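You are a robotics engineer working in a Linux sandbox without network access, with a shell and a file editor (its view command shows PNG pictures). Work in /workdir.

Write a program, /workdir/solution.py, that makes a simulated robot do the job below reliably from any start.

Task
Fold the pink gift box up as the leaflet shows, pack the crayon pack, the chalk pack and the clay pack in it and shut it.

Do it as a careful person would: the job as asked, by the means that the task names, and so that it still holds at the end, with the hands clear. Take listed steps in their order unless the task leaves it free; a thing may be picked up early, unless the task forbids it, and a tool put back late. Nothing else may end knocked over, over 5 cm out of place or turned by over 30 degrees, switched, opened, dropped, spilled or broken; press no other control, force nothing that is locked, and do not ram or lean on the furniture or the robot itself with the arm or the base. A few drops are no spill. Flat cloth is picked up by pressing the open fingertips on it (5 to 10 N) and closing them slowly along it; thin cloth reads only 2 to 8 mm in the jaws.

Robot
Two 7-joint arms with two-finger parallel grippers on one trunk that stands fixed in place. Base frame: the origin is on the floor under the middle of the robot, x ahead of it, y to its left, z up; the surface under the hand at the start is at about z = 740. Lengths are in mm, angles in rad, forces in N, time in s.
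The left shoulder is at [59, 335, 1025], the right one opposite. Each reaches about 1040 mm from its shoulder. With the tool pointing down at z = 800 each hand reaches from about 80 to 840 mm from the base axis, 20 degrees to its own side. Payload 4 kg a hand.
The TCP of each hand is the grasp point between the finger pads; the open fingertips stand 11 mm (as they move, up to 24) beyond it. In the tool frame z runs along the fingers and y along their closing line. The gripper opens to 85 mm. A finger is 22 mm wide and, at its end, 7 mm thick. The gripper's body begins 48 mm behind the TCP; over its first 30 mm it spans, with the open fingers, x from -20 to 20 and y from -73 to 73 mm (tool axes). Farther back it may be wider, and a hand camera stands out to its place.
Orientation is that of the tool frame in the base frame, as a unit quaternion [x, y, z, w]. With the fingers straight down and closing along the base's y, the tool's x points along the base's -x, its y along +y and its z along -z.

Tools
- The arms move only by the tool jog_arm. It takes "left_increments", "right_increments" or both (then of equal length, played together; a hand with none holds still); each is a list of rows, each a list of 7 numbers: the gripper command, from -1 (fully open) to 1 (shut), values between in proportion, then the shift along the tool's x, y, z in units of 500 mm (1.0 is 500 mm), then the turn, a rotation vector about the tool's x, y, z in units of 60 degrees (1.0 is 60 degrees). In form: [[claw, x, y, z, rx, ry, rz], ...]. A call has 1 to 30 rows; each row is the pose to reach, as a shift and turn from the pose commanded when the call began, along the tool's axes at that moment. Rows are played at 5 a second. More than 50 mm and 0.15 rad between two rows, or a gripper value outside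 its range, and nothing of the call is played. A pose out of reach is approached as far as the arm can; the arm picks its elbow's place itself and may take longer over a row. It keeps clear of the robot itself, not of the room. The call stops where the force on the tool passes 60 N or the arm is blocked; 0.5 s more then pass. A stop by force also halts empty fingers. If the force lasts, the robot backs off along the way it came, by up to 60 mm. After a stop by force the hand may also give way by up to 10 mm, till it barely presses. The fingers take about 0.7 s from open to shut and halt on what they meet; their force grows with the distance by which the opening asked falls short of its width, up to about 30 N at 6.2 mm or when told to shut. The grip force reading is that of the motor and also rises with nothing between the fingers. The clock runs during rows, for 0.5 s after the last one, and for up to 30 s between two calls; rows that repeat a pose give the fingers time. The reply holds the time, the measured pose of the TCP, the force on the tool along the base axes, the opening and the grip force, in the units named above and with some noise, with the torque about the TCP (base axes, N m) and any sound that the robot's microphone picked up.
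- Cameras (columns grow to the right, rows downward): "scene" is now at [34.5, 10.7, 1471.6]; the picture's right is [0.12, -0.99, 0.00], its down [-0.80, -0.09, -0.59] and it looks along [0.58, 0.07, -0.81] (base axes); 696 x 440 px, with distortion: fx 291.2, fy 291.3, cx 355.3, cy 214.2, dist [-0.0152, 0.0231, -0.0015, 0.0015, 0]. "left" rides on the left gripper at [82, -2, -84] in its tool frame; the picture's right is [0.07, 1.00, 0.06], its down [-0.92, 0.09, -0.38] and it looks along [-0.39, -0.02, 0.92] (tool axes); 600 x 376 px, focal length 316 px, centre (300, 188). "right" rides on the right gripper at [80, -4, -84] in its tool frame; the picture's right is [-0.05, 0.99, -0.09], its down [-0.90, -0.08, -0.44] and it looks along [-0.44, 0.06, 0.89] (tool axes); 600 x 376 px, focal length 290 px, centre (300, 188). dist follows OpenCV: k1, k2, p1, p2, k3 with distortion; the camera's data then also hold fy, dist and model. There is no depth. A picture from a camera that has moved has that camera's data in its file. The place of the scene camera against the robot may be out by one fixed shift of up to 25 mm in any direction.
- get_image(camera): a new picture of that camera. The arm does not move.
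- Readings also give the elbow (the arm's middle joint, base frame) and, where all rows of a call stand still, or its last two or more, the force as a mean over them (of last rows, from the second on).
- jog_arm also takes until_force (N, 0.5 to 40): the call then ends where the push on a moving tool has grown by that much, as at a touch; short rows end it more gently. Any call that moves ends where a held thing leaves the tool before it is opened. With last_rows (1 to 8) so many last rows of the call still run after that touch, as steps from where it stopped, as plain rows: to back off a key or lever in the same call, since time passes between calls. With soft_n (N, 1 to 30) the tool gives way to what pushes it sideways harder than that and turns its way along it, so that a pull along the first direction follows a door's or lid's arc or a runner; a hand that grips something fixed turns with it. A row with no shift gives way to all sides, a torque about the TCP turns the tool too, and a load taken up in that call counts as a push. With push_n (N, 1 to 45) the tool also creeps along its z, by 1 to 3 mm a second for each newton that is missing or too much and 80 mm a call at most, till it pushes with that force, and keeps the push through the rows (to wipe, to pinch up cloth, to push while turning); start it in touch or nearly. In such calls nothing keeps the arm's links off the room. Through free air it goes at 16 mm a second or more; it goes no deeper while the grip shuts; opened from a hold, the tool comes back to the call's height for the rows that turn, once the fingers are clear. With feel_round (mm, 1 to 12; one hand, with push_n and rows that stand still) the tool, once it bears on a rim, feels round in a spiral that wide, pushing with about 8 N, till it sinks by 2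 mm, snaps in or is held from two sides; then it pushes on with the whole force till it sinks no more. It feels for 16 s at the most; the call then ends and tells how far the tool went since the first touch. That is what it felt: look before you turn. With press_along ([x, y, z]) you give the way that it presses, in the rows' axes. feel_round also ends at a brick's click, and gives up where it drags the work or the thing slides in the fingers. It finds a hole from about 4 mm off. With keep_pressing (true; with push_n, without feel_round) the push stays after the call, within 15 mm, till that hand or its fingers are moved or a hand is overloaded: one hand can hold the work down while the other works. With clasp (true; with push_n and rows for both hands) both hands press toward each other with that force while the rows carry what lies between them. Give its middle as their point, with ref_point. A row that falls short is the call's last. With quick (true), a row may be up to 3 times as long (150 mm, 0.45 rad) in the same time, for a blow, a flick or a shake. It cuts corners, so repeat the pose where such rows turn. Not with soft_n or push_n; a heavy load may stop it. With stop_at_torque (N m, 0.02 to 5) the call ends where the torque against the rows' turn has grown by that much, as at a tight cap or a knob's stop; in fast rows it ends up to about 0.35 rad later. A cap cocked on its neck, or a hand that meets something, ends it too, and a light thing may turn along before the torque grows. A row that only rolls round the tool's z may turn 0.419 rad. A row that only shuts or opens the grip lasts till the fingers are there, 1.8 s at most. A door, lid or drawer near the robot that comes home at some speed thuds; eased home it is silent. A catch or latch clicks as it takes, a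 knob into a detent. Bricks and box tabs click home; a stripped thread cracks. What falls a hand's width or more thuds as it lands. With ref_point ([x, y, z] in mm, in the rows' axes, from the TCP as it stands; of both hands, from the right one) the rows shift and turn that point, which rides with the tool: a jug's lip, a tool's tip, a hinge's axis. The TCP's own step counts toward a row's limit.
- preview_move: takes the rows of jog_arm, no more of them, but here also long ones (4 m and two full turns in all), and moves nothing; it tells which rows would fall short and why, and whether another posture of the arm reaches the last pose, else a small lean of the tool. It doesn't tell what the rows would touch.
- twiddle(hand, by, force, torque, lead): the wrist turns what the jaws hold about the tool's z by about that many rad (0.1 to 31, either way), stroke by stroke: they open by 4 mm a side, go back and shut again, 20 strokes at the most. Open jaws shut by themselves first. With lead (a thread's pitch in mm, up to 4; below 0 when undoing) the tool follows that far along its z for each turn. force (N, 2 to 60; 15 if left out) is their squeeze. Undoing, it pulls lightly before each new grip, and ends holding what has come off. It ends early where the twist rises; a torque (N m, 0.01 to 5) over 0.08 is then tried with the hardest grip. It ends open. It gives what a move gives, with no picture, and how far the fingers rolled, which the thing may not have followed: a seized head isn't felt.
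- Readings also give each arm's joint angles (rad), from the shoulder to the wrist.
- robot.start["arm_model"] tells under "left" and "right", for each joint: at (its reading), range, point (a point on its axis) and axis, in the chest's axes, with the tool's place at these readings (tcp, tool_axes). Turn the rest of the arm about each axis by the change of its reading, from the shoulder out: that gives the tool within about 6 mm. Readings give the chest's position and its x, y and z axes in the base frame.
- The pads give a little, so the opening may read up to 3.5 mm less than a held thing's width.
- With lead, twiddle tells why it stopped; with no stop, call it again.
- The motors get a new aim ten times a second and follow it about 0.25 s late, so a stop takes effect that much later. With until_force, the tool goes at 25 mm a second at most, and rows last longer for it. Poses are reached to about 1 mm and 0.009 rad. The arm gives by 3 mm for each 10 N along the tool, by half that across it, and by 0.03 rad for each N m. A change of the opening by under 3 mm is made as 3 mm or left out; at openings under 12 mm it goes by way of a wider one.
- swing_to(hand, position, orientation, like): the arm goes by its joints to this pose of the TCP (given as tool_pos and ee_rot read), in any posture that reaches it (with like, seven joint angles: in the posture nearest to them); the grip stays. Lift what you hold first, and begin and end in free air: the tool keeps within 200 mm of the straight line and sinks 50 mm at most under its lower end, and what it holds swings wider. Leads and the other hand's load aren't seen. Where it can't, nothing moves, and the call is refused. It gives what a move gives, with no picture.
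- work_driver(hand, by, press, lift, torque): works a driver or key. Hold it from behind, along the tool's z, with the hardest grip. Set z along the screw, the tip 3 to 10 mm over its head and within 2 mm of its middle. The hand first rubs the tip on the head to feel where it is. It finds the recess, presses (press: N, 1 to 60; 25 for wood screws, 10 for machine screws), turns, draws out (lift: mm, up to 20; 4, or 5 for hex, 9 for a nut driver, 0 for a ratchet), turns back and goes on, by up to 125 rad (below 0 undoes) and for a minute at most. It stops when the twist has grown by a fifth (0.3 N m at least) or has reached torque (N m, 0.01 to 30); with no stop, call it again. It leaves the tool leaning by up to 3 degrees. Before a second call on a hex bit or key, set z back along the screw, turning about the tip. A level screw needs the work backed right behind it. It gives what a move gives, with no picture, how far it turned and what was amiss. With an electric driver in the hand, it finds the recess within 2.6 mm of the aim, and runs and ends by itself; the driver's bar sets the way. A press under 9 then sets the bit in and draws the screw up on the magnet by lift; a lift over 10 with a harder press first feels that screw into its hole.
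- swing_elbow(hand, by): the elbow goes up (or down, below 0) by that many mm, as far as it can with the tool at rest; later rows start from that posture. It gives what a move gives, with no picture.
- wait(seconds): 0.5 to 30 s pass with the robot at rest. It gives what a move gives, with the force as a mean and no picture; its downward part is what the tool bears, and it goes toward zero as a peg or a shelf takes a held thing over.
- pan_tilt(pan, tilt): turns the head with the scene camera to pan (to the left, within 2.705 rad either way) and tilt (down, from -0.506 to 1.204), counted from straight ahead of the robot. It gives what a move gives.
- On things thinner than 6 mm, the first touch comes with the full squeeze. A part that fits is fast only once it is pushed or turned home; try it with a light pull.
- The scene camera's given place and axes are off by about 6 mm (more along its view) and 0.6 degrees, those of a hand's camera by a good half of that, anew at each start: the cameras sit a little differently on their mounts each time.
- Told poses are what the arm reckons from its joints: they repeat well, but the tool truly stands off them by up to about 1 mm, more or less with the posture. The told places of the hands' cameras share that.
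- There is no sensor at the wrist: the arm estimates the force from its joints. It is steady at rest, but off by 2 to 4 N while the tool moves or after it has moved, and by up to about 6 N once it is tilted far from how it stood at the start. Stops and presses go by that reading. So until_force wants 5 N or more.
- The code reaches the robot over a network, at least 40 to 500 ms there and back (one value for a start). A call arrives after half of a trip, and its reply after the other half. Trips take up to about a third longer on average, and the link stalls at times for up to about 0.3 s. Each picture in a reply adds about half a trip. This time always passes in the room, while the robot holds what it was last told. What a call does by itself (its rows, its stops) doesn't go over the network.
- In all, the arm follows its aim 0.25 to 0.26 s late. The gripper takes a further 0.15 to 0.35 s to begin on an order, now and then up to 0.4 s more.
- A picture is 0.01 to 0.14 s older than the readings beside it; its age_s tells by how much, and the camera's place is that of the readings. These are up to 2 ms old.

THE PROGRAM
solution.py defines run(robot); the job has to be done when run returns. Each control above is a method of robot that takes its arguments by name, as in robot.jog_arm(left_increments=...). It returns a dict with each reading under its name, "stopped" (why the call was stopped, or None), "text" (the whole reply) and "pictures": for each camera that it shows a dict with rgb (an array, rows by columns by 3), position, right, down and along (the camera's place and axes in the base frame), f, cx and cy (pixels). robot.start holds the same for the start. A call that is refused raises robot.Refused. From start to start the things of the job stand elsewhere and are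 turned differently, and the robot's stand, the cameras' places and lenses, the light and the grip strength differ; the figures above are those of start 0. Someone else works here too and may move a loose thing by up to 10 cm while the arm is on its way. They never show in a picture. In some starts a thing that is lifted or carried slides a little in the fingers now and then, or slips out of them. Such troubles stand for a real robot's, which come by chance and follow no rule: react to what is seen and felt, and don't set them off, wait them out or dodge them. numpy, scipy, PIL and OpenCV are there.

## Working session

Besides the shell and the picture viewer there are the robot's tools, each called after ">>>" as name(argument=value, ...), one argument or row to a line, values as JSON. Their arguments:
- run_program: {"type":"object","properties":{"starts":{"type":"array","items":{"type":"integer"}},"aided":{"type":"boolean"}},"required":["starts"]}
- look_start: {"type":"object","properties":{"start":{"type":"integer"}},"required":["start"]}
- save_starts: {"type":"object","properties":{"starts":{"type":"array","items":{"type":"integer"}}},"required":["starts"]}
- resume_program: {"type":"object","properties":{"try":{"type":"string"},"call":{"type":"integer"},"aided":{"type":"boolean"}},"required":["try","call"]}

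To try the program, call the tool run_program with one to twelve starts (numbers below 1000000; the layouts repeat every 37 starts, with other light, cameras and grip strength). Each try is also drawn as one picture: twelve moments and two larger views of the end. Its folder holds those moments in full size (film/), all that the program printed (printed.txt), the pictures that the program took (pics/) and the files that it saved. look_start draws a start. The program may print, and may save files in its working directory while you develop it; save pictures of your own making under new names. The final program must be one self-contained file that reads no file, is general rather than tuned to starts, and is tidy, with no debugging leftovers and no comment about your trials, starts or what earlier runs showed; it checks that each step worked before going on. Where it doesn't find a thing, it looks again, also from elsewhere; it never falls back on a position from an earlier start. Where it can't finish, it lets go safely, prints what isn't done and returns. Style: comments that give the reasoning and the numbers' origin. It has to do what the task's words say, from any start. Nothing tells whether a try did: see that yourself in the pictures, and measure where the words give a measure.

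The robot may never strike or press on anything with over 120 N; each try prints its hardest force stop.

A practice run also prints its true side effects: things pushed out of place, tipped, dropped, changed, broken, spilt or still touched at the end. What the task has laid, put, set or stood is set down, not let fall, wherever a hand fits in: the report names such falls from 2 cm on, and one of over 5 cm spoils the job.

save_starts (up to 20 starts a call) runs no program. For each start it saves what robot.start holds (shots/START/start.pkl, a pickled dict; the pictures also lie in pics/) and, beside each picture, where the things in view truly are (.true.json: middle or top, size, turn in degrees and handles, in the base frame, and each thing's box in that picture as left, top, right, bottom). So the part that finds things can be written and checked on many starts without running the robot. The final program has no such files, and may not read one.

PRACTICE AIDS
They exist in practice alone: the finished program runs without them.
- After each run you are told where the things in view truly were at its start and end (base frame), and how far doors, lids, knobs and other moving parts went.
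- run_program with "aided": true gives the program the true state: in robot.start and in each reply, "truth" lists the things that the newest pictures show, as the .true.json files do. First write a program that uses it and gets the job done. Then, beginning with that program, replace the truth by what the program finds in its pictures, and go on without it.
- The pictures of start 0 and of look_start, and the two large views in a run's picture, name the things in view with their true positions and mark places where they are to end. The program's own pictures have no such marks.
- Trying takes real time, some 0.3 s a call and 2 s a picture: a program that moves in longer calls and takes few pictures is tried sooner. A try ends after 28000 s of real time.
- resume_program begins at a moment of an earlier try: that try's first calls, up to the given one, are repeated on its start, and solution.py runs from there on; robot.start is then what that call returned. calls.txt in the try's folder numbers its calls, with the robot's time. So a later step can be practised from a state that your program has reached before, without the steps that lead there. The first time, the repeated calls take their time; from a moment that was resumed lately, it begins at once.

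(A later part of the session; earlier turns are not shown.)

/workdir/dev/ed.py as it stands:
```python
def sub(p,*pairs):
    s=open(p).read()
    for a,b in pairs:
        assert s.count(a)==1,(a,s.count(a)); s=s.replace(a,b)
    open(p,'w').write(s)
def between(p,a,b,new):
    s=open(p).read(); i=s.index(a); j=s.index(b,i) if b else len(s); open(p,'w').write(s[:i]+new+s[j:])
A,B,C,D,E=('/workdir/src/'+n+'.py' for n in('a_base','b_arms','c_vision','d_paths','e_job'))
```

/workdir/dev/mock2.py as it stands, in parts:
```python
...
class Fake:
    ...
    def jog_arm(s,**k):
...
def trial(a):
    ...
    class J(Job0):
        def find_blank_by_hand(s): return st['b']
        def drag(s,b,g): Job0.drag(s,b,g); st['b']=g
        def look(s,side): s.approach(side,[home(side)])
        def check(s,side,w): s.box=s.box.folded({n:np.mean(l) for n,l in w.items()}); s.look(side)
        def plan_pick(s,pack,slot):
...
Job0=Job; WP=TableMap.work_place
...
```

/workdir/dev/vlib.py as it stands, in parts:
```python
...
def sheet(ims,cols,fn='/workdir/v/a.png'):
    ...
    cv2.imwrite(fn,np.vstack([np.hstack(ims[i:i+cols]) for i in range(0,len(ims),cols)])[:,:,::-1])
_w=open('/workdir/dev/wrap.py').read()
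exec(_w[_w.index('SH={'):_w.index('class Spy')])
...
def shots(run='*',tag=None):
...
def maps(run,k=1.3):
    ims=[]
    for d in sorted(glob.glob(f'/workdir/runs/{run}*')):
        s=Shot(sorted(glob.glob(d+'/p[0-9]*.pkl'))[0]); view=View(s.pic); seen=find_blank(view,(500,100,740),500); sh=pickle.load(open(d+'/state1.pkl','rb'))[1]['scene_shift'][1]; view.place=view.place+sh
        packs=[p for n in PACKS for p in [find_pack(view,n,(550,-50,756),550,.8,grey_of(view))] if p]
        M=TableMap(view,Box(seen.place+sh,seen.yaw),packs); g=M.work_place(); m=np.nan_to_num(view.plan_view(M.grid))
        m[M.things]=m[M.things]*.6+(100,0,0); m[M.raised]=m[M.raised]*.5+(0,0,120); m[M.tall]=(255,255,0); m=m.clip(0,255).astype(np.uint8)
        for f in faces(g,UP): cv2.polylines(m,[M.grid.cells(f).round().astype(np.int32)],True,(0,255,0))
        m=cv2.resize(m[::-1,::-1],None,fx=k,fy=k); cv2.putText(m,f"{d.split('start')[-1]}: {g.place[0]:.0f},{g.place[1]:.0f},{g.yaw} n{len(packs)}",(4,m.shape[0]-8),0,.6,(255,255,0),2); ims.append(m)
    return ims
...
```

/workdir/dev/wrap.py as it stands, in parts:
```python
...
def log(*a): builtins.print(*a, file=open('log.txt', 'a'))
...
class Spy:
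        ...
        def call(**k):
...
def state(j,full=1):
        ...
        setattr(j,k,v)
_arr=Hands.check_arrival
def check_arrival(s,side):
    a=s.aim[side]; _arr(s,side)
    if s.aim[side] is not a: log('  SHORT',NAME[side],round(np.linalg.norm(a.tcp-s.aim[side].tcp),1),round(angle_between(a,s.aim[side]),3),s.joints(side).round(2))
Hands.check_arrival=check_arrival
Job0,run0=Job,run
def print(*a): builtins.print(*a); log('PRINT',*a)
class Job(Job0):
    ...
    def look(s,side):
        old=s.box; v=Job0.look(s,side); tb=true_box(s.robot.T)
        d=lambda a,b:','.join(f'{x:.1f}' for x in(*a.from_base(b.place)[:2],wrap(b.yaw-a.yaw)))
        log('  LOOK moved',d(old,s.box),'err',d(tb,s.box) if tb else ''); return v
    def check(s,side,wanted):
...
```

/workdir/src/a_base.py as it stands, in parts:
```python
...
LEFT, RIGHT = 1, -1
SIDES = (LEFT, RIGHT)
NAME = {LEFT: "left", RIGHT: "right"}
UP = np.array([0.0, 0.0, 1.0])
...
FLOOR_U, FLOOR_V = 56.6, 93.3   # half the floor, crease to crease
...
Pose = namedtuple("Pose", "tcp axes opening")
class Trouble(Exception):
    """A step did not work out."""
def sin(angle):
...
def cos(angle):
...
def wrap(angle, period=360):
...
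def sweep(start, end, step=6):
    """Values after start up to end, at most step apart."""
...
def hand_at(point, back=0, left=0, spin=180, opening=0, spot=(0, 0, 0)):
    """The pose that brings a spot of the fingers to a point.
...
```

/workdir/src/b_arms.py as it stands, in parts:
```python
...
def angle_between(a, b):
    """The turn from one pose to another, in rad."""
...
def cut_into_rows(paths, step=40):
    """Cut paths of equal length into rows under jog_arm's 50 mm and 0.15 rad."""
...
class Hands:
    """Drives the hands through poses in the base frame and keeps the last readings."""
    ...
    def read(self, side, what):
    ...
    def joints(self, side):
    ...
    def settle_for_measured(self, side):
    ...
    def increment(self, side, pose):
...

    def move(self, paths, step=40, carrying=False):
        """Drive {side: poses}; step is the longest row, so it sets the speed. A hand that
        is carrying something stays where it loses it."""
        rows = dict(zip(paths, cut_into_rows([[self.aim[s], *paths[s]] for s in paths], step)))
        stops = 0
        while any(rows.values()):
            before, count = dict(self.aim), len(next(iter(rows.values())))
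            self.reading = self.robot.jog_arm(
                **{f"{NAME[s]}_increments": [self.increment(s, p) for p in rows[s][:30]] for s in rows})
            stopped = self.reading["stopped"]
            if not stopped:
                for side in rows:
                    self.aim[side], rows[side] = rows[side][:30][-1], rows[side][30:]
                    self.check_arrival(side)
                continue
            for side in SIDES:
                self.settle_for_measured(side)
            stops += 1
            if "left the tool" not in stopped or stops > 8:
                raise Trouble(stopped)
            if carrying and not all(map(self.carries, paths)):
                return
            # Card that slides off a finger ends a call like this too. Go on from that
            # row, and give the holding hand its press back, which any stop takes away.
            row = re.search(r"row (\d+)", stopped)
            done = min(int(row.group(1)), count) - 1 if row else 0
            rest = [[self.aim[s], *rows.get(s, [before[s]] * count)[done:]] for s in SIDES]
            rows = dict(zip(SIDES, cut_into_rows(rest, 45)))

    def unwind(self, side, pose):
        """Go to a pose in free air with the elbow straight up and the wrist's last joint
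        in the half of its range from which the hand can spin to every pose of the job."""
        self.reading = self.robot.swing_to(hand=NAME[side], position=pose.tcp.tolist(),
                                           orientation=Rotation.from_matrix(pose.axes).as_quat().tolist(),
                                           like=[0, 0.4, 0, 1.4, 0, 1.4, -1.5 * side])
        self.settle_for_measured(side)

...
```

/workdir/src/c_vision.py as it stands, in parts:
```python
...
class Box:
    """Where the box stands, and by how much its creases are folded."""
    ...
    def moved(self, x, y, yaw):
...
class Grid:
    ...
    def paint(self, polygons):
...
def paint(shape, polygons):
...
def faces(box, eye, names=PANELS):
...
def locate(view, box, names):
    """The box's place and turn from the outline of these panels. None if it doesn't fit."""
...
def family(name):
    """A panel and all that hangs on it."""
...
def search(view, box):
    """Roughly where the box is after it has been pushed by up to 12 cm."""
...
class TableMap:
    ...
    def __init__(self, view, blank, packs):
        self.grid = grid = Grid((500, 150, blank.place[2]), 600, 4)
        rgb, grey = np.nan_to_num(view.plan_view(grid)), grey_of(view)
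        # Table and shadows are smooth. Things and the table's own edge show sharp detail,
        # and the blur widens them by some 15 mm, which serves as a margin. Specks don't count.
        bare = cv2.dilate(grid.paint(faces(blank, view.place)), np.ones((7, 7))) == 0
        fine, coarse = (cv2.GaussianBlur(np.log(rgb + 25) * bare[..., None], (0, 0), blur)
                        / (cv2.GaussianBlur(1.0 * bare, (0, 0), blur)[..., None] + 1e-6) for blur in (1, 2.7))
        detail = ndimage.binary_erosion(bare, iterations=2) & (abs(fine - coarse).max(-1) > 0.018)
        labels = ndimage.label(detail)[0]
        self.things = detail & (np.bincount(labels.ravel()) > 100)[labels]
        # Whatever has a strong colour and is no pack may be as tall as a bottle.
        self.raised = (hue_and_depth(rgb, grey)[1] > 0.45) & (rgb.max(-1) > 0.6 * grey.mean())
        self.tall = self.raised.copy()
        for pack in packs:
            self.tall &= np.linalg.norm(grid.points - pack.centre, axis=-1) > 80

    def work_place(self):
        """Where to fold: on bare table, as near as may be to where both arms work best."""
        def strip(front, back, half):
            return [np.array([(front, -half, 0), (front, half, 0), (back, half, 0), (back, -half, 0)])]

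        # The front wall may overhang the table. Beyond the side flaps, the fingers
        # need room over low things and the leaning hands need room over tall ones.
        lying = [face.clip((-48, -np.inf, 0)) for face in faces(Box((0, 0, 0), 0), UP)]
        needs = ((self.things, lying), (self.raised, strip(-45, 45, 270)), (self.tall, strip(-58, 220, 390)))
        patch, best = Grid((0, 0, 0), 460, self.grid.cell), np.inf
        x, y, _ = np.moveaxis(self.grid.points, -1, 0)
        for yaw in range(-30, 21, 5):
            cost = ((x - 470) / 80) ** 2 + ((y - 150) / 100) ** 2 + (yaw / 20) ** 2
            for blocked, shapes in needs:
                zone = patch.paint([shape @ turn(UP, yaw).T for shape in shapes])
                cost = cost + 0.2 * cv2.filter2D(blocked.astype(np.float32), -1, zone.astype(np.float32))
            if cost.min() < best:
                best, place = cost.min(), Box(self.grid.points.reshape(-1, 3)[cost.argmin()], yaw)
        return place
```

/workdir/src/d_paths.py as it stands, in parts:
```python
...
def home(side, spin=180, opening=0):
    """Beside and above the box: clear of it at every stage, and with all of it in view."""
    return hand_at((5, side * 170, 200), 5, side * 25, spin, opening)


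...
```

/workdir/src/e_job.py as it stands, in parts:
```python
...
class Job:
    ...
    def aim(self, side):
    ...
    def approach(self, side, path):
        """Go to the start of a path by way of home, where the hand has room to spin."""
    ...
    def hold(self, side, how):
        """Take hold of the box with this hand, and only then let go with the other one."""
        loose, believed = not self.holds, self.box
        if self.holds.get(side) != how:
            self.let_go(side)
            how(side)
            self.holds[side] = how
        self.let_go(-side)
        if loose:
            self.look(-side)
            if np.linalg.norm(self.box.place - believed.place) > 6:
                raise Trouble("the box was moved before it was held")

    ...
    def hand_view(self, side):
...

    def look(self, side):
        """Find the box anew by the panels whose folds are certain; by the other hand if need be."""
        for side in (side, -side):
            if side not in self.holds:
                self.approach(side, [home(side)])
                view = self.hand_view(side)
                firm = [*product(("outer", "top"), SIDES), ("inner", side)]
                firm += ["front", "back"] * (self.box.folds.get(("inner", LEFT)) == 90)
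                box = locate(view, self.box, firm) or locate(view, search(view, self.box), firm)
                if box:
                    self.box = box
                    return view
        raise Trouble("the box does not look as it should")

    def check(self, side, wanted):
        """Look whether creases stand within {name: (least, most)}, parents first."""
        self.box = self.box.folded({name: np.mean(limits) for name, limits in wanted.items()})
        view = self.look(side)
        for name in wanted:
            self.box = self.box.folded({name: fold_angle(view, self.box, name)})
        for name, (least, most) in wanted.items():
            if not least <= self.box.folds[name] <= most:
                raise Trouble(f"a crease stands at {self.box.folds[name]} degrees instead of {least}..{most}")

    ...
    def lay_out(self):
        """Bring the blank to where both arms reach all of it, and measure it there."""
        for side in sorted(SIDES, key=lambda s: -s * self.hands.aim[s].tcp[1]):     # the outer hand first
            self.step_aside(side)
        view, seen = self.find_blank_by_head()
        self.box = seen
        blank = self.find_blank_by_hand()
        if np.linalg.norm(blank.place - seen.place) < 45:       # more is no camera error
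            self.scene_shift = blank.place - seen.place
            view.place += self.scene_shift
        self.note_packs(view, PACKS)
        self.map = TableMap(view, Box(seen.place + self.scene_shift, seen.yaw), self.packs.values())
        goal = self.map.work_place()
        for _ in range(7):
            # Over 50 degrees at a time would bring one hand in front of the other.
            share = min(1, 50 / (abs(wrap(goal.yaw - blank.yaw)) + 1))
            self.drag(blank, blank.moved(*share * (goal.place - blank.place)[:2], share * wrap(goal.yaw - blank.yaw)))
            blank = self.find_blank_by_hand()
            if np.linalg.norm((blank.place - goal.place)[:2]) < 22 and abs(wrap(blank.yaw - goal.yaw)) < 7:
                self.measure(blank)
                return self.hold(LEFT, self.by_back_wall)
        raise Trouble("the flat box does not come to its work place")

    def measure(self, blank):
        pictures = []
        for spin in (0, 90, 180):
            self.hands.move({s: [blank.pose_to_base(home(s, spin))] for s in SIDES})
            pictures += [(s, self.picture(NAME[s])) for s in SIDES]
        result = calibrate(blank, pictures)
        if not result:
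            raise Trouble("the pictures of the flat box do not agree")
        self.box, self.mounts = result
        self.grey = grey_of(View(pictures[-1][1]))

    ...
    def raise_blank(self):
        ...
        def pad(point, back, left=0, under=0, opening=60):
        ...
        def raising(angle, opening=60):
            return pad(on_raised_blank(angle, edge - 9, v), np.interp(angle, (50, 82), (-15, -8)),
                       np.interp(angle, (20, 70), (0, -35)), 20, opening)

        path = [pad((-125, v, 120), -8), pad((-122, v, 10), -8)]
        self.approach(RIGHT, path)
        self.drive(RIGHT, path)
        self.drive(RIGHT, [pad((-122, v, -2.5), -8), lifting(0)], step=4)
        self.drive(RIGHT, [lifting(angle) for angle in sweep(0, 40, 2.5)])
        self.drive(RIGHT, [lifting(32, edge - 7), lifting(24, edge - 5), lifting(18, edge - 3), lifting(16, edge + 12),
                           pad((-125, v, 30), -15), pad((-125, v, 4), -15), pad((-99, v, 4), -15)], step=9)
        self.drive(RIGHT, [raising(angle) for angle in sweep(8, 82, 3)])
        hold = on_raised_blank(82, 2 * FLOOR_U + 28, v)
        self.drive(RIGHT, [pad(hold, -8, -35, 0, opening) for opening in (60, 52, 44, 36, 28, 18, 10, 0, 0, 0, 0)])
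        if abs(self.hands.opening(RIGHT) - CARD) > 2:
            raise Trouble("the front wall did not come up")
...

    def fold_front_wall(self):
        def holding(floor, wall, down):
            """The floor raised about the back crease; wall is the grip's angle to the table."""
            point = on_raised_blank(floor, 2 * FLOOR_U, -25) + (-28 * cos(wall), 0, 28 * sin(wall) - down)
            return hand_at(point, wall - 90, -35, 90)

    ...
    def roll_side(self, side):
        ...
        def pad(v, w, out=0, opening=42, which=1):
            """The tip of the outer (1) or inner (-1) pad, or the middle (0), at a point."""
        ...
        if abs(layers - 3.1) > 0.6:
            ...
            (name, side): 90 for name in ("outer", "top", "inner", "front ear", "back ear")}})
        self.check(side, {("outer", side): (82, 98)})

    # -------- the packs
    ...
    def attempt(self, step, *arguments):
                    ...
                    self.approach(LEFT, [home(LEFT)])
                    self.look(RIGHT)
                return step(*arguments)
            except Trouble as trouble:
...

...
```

View /workdir/v/a.png

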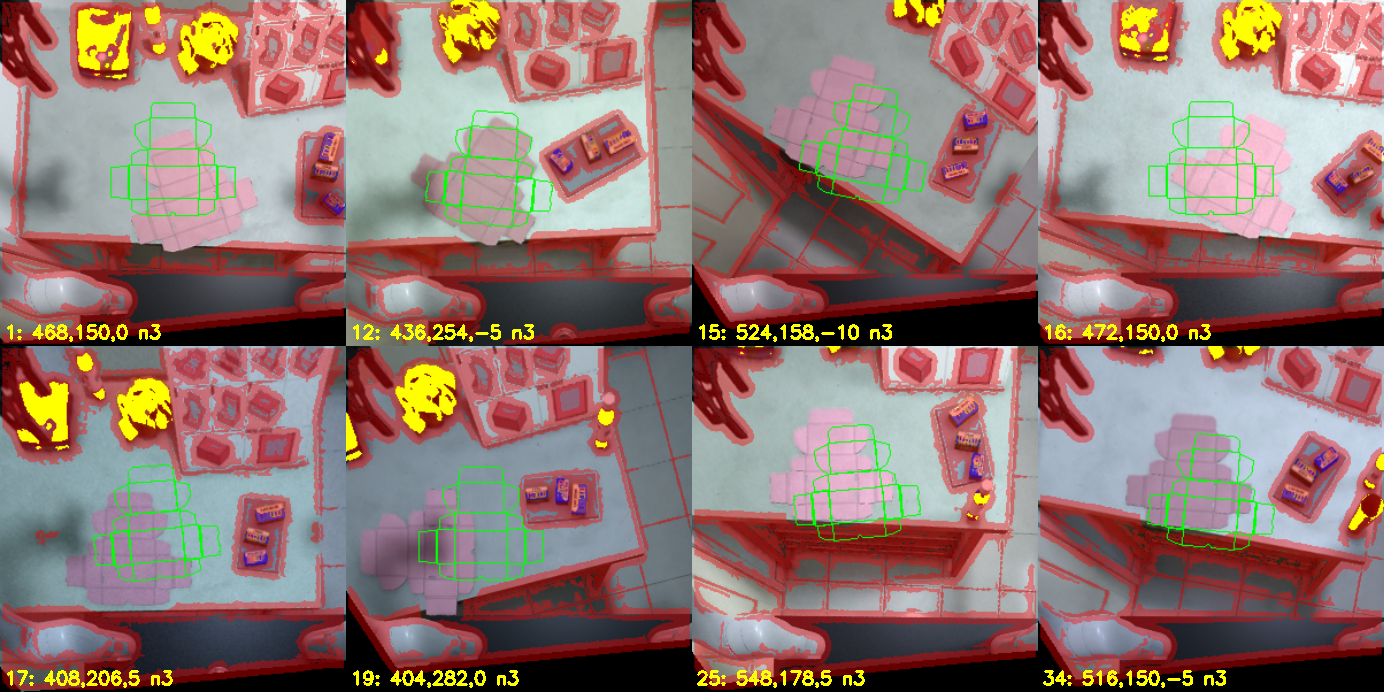

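```bash
cd /workdir && export OMP_NUM_THREADS=1 && cat > /tmp/m.py <<'E'
exec(open('/workdir/dev/vlib.py').read())
E=[]
for s in shots('05[56]'):
    if not s.side: continue
    a=Pose(*s.state['aim'][1][s.side]); h=s.cam
    p=Pose(np.array(s.last[h+'_tool_pos']),Rotation.from_quat(s.last[h+'_ee_rot']).as_matrix(),0)
    E.append((np.linalg.norm(p.tcp-a.tcp),angle_between(p,a),np.linalg.norm(s.last[h+'_contact_force']),s.name))
X=np.array([e[:3] for e in E]); print(len(X),np.percentile(X,[50,90,97,100],axis=0).round(3)); print([ (round(e[0],1),round(e[1],3),e[3]) for e in sorted(E)[-8:]])
E
python3 /tmp/m.py; grep -h "stop\|left the" runs/05[56]*/log.txt | cut -c1-220 | head
```

```text
193 [[9.280e-01 5.000e-03 2.083e+00]
 [2.023e+00 8.000e-03 3.634e+00]
 [2.480e+00 9.000e-03 4.753e+00]
 [3.136e+00 1.200e-02 5.801e+00]]
[(np.float64(2.4), np.float64(0.012), '056_1:030'), (np.float64(2.5), np.float64(0.009), '056_19:046'), (np.float64(2.5), np.float64(0.005), '056_1:136'), (np.float64(2.5), np.float64(0.007), '056_17:118'), (np.float64(2.6), np.float64(0.005), '056_1:017'), (np.float64(2.7), np.float64(0.007), '056_19:080'), (np.float64(2.8), np.float64(0.007), '056_19:059'), (np.float64(3.1), np.float64(0.006), '056_19:087')]
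73 223s fold_ears258/lift_off box0,-1,1 y0 t0 |l -2,157,33 w80.4 |r -57,-40,25 w2.7 stopped in row 4 (left hand): the held thing left the tool; the commanded pose is now the 
122 378s fold_sides321/roll_side307 box-1,1,1 y-1 t0 RI=100 RT=80 rfe=90 rbe=90 |l -10,91,32 w9.6 |r -1,-90,7 w12.9 stopped in row 13 (right hand): the held thing left the tool; the commanded pose is now th
209 551s fold_lid_fl478/lift_off |l -22,97,89 w36.0 stopped in row 3 (left hand): the held thing left the tool; the commanded pose is now the 
72 238s let_go box0,1,0 y0 t0 |l 3,158,8 w85.1 |r -58,-40,24 w3.2 stopped in row 4 (left hand): the held thing left the tool; the commanded pose is now the 
101 341s roll_side356 box-1,0,0 y0 t0 LI=107 LT=70 |l 0,89,6 w12.4 |r -59,-40,22 w3.2 stopped in row 13 (left hand): the held thing left the tool; the commanded pose is now the
75 228s let_go box0,2,0 y0 t0 |l 1,158,7 w85.6 |r -58,-39,25 w3.3 stopped in row 3 (left hand): the held thing left the tool; the commanded pose is now the 
106 316s roll_side356 box-4,-1,0 y0 t0 LI=110 LT=69 lbe=90 lfe=90 |l -1,88,7 w10.4 |r -61,-41,24 w2.7 stopped in row 13 (left hand): the held thing left the tool; the commanded pose is now the
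```

```bash
cd /workdir && export OMP_NUM_THREADS=1 && cat > /tmp/m.py <<'E'
exec(open('/workdir/dev/vlib.py').read())
G={'1':(468,150,0),'12':(436,254,-5),'15':(524,158,-10),'16':(472,150,0),'17':(408,206,5),'19':(404,282,0),'25':(548,178,5),'34':(516,150,-5)}
for n,g in G.items():
    o=[]
    for s in shots('056_start'+n+'/../056_start'+n+'/.','find_blank_by_hand') if 0 else map(Shot,sorted(glob.glob(f'/workdir/runs/056_start{n}/p0[0-5]*.pkl'))):
        if 'find_blank_by_hand' in s.tag and s.true: o.append('%.0f,%.0f,%.0f'%(*s.true.place[:2],s.true.yaw))
    print(n,g,o)
E
python3 /tmp/m.py; sed -n 8,20p runs/056_start25/log.txt | cut -c1-200
```

```text
1 (468, 150, 0) ['371,75,19', '459,139,1']
12 (436, 254, -5) ['420,307,-30', '442,253,-13']
15 (524, 158, -10) ['636,258,-17', '552,166,-11', '532,156,-10']
16 (472, 150, 0) ['430,79,-26', '465,151,-4']
17 (408, 206, 5) ['319,308,-2', '401,221,5']
19 (404, 282, 0) ['383,425,89', '383,425,89', '383,425,89', '399,358,56', '411,311,21', '410,298,7', '409,292,3']
25 (548, 178, 5) ['617,274,1', '561,198,4']
34 (516, 150, -5) ['588,230,-4', '525,170,-1']
7 24s lay_out203/drag177 box-17,5,-10 y3 t0 |l -1,94,27 w0.0 |r 0,-94,28 w0.0 
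8 24s drag178/press |l -1,94,19 w0.0 |r -1,-94,20 w0.0 
9 26s drag178/press |l -1,94,2 w0.0 |r -1,-94,3 w0.0 
10 27s drag178/press |l -1,94,-2 w0.0 |r -1,-94,-0 w0.0 
11 28s drag178/press |l -1,94,-3 F-1,0,8 w0.0 |r 0,-94,-2 w0.0 
12 29s drag178/press |l -1,94,-3 F-2,0,11 w0.0 |r 0,-94,-2 F-1,-4,6 w0.0 
13 29s drag178/press |l -1,94,-3 F-3,0,13 w0.0 |r 0,-94,-2 F-2,-5,8 w0.0 
14 30s drag178/press |l -1,94,-3 F-3,0,14 w0.0 |r 0,-94,-2 F-3,-5,9 w0.0 
15 35s lay_out203/drag182 box-70,-72,-10 y5 t0 |l -64,12,-3 F5,6,13 w0.0 |r -57,-178,-2 F3,1,6 w0.0 
16 37s lay_out203/drag185 box13,16,0 y4 t0 |l 5,170,200 w0.0 |r 4,-170,200 F0,-2,-4 w0.0 
17 37s lay_out204/find_blank_162 get_image:left
18 41s lay_out206/measure213 |l 11,176,199 w0.0 |r 34,-162,200 w0.0 
19 41s lay_out206/measure214 get_image:left
```

```bash
cd /workdir && cp -r src dev/src056 && cat > /tmp/e.py <<'E'
exec(open('/workdir/dev/ed.py').read())
# short rows
between(B,"    def move(self, paths","    def unwind(",'''    def is_at(self, side, aim):
        """Under load a hand gives way by up to 0.9 mm and 0.004 rad for each newton."""
        load, pose = np.linalg.norm(self.read(side, "contact_force")), self.pose(side)
        return np.linalg.norm(pose.tcp - aim.tcp) < 5 + 0.9 * load and angle_between(pose, aim) < 0.04 + 0.004 * load

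    def move(self, paths, step=40, carrying=False):
        """Drive {side: poses}; step is the longest row, so it sets the speed. A hand that
        is carrying something stays where it loses it."""
        rows = dict(zip(paths, cut_into_rows([[self.aim[s], *paths[s]] for s in paths], step)))
        stops = 0
        while any(rows.values()):
            before, count = dict(self.aim), len(next(iter(rows.values())))
            self.reading = self.robot.jog_arm(
                **{f"{NAME[s]}_increments": [self.increment(s, p) for p in rows[s][:30]] for s in rows})
            stopped = self.reading["stopped"]
            short = [s for s in rows if not self.is_at(s, rows[s][:30][-1])]
            if not stopped and not short:
                for side in rows:
                    self.aim[side], rows[side] = rows[side][:30][-1], rows[side][30:]
                continue
            for side in SIDES if stopped else short:
                self.settle_for_measured(side)
            stops += 1
            if stops > 8 or stopped and "left the tool" not in stopped:
                raise Trouble(stopped or "a pose is out of reach")
            if carrying and not all(map(self.carries, paths)):
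                return
            if stopped:
                # Card that slides off a finger ends a call like this too. Go on from that
                # row, and give the holding hand its press back, which any stop takes away.
                row = re.search(r"row (\\d+)", stopped)
                done = min(int(row.group(1)), count) - 1 if row else 0
                rows = {s: rows.get(s, [before[s]] * count) for s in SIDES}
            else:
                # A row that the arm does not quite reach ends the call. Pass over it.
                here = self.aim[short[0]]
                done = stops + np.argmin([np.linalg.norm(p.tcp - here.tcp) + 300 * angle_between(p, here)
                                          for p in rows[short[0]][:30]])
            rows = dict(zip(rows, cut_into_rows([[self.aim[s], *rows[s][done:]] for s in rows], 45)))

''')
between(B,"\n    def check_arrival(",None,"")
sub(D,("hand_at((5, side * 170, 200), 5, side * 25, spin, opening)","hand_at((25, side * 190, 200), 12, side * 20, spin, opening)"))
sub(C,('''        self.things = detail & (np.bincount(labels.ravel()) > 100)[labels]
''','''        things = detail & (np.bincount(labels.ravel()) > 100)[labels]
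        # The blank may hide a stretch of the table's edge, but a table is convex.
        gap = ndimage.distance_transform_edt(bare)
        labels = ndimage.label((gap > 3) & ~things)[0]
        top = labels == np.bincount(labels[(gap < 6) & (labels > 0)]).argmax()
        table = paint(top.shape, [cv2.convexHull(np.argwhere(top)[:, ::-1].astype(np.float32))[:, 0]]) > 0
        self.taken = things | ~table
        self.on_table = things & ndimage.binary_erosion(table, iterations=4)
'''),
('''        # The front wall may overhang the table. Beyond the side flaps, the fingers
        # need room over low things and the leaning hands need room over tall ones.
        lying = [face.clip((-48, -np.inf, 0)) for face in faces(Box((0, 0, 0), 0), UP)]
        needs = ((self.things, lying),''','''        # The front wall may overhang the table, the floor may not. Beyond the side flaps,
        # the fingers need room over low things and the leaning hands over tall ones.
        lying = strip(-62, 0, 100) + [face.clip((-48, -np.inf, 0)) for face in faces(Box((0, 0, 0), 0), UP)]
        needs = ((self.taken, lying),'''),
('''                best, place = cost.min(), Box(self.grid.points.reshape(-1, 3)[cost.argmin()], yaw)
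        return place
''','''                best, place = cost.min(), Box(self.grid.points.reshape(-1, 3)[cost.argmin()], yaw)
        return place

    def first_leg(self, blank, whole):
        """Of a move (x, y, turn) of the blank: all of it, or else the turn or the shift
        alone, if the blank then sweeps over less of what lies on the table."""
        def swept(leg):
            moves = [by for t in sweep(0, 1, 0.1) for by in (t * leg, leg + t * (whole - leg))]
            area = self.grid.paint([face for by in moves for face in faces(blank.moved(*by), UP)])
            return area[self.on_table].sum() + 25 * (leg is not whole)

        return min((whole, whole * (0, 0, 1), whole * (1, 1, 0)), key=swept)
'''))
between(E,"        for _ in range(7):\n            # Over 50","    def measure(",'''        for patience in range(10):
            move = np.r_[(goal.place - blank.place)[:2], wrap(goal.yaw - blank.yaw)]
            if patience and np.linalg.norm(move[:2]) < 6 + 2 * patience and abs(move[2]) < 3 + patience / 2:
                self.measure(blank)
                return self.hold(LEFT, self.by_back_wall)
            # The card lags behind the fingers, which give way and creep on it. Over 50
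            # degrees at a time would bring one hand in front of the other.
            move = self.map.first_leg(blank, move) * (1.1, 1.1, 1.3)
            move[:2] *= 1 + 6 / (np.linalg.norm(move[:2]) + 2)
            self.drag(blank, blank.moved(*move * min(1, 50 / (abs(move[2]) + 1))))
            blank = self.find_blank_by_hand()
        raise Trouble("the flat box does not come to its work place")

''')
between(E,"    def look(self, side):","    def check(",'''    def look(self, side, anew=False):
        """Measure the box's place by the panels whose folds are certain. A box that has
        been loose must be found anew, by the other hand if need be."""
        for side in (side, -side):
            if side in self.holds:
                continue
            self.approach(side, [home(side)])
            view, folds = self.hand_view(side), self.box.folds
            firm = [*product(("outer", "top"), SIDES), ("inner", side)]
            if ("inner", LEFT) in folds:
                firm += ["front", "back", *(name for name in family("lid") if abs(folds.get(name, 0)) < 5)]
            box = locate(view, self.box, firm) or anew and locate(view, search(view, self.box), firm)
            if box or not anew:
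                self.box = box or self.box
                return view
        raise Trouble("the box does not look as it should")

''')
sub(E,("            self.look(-side)\n","            self.look(-side, anew=True)\n"),
("                    self.look(RIGHT)\n","                    self.look(RIGHT, anew=True)\n"),
('''        self.check(side, {("outer", side): (82, 98)})\n''','''        self.look(side)\n'''),
("return hand_at(point, wall - 90, -35, 90)","return hand_at(point, wall - 90, -45, 90)"),
("(-28 * cos(wall), 0, 28 * sin(wall) - down)","(-30 * cos(wall), 0, 30 * sin(wall) - down)"),
("np.interp(angle, (20, 70), (0, -35)), 20, opening)","np.interp(angle, (20, 75), (0, -45)), 20, opening)"),
("2 * FLOOR_U + 28, v)","2 * FLOOR_U + 30, v)"),
("pad(hold, -8, -35, 0, opening)","pad(hold, -8, -45, 0, opening)"))
sub('/workdir/dev/wrap.py',('''_arr=Hands.check_arrival
def check_arrival(s,side):
    a=s.aim[side]; _arr(s,side)
    if s.aim[side] is not a: log('  SHORT',NAME[side],round(np.linalg.norm(a.tcp-s.aim[side].tcp),1),round(angle_between(a,s.aim[side]),3),s.joints(side).round(2))
Hands.check_arrival=check_arrival''','''_arr=Hands.is_at
def is_at(s,side,a):
    r=_arr(s,side,a)
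    if not r and not s.reading['stopped']: log('  SHORT',NAME[side],round(np.linalg.norm(a.tcp-s.pose(side).tcp),1),round(angle_between(a,s.pose(side)),3),s.joints(side).round(2))
    return r
Hands.is_at=is_at'''),("def look(s,side):\n        old=s.box; v=Job0.look(s,side);","def look(s,side,anew=False):\n        old=s.box; v=Job0.look(s,side,anew);"),("log('  LOOK moved',","log('  LOOK NOFIT' if s.box is old else '  LOOK moved',"))
sub('/workdir/dev/mock2.py',("def look(s,side): s","def look(s,side,anew=0): s"))
E
python3 /tmp/e.py && export OMP_NUM_THREADS=1 && sed -i 's/m\[M.things\]=m\[M.things\]\*.6+(100,0,0)/m[M.taken]=m[M.taken]*.7+(70,0,0); m[M.on_table]+=(0,50,0)/' dev/vlib.py && cat > /tmp/m.py <<'E'
exec(open('/workdir/dev/vlib.py').read())
sheet(maps('056',1.15),4)
E
python3 /tmp/m.py
```

```text
(no output)
```

View /workdir/v/a.png

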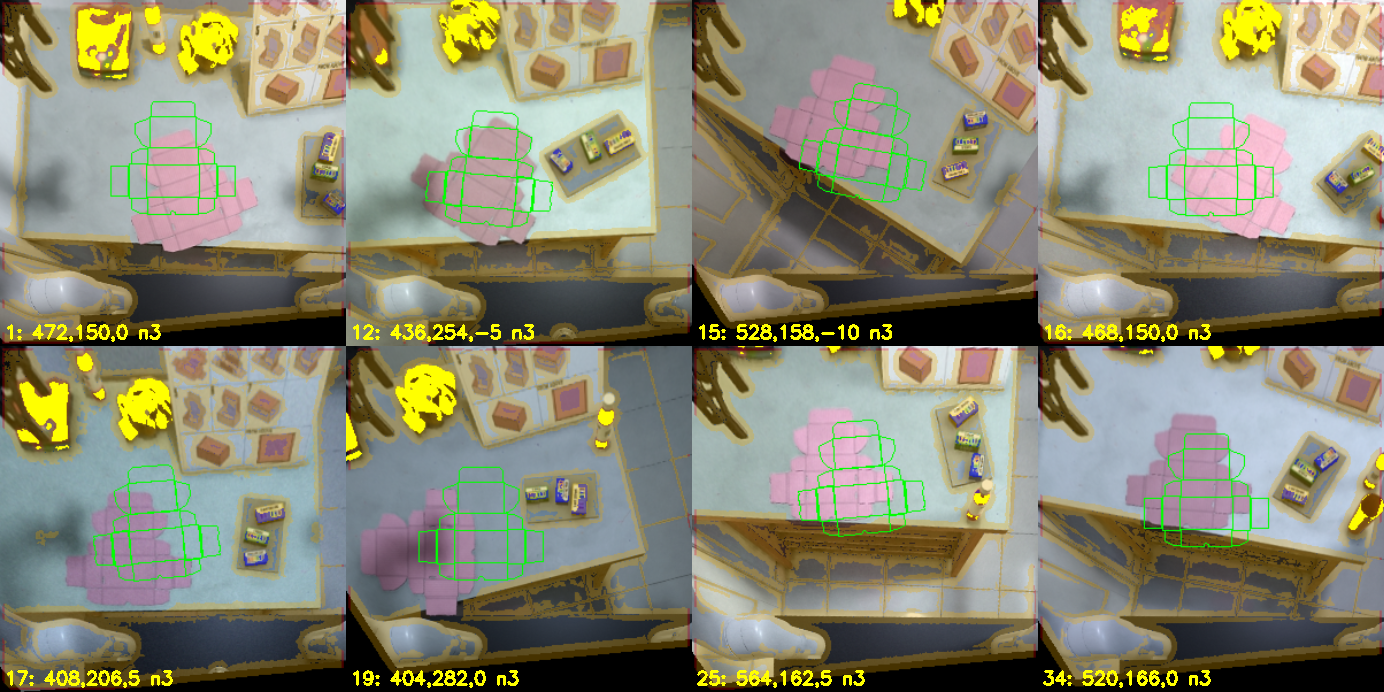

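```bash
cd /workdir && cat > /tmp/e.py <<'E'
exec(open('/workdir/dev/ed.py').read())
sub(C,('''        labels = ndimage.label((gap > 3) & ~things)[0]
        top = labels == np.bincount(labels[(gap < 6) & (labels > 0)]).argmax()
        table = paint(top.shape, [cv2.convexHull(np.argwhere(top)[:, ::-1].astype(np.float32))[:, 0]]) > 0
        self.taken = things | ~table
        self.on_table = things & ndimage.binary_erosion(table, iterations=4)
''','''        labels = ndimage.label(ndimage.binary_opening((gap > 3) & (gap < 30) & ~things, iterations=3))[0]
        top = np.argwhere(labels == np.bincount(labels[labels > 0], minlength=1).argmax())
        table = paint(gap.shape, [cv2.convexHull(top[:, ::-1].astype(np.float32))[:, 0]])
        self.taken = things | (gap <= 3) & (table == 0)
'''),('''        self.tall = self.raised.copy()
''','''        self.loose = things & (ndimage.distance_transform_edt(~self.raised) < 20)       # with the packs' board
        self.tall = self.raised.copy()
'''),("area[self.on_table]","area[self.loose]"))
sub('/workdir/dev/vlib.py',("M.on_table","M.loose"),("m=cv2.resize(m[::-1,::-1],None,fx=k,fy=k)","b=Box(seen.place+sh,seen.yaw); print(d[-8:],M.first_leg(b,np.r_[(g.place-b.place)[:2],wrap(g.yaw-b.yaw)]).round()); m=cv2.resize(m[::-1,::-1],None,fx=k,fy=k)"))
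E
python3 /tmp/e.py; export OMP_NUM_THREADS=1; python3 /tmp/m.py
```

```text
6_start1 [100.  74. -18.]
_start12 [114. -12.  50.]
_start15 [ -86. -112.   -4.]
_start16 [40. 80. 26.]
_start17 [ 94. -98.   5.]
_start19 [  0.  -0. -90.]
_start25 [-42. -76.  -2.]
_start34 [-40. -64.  -6.]
```

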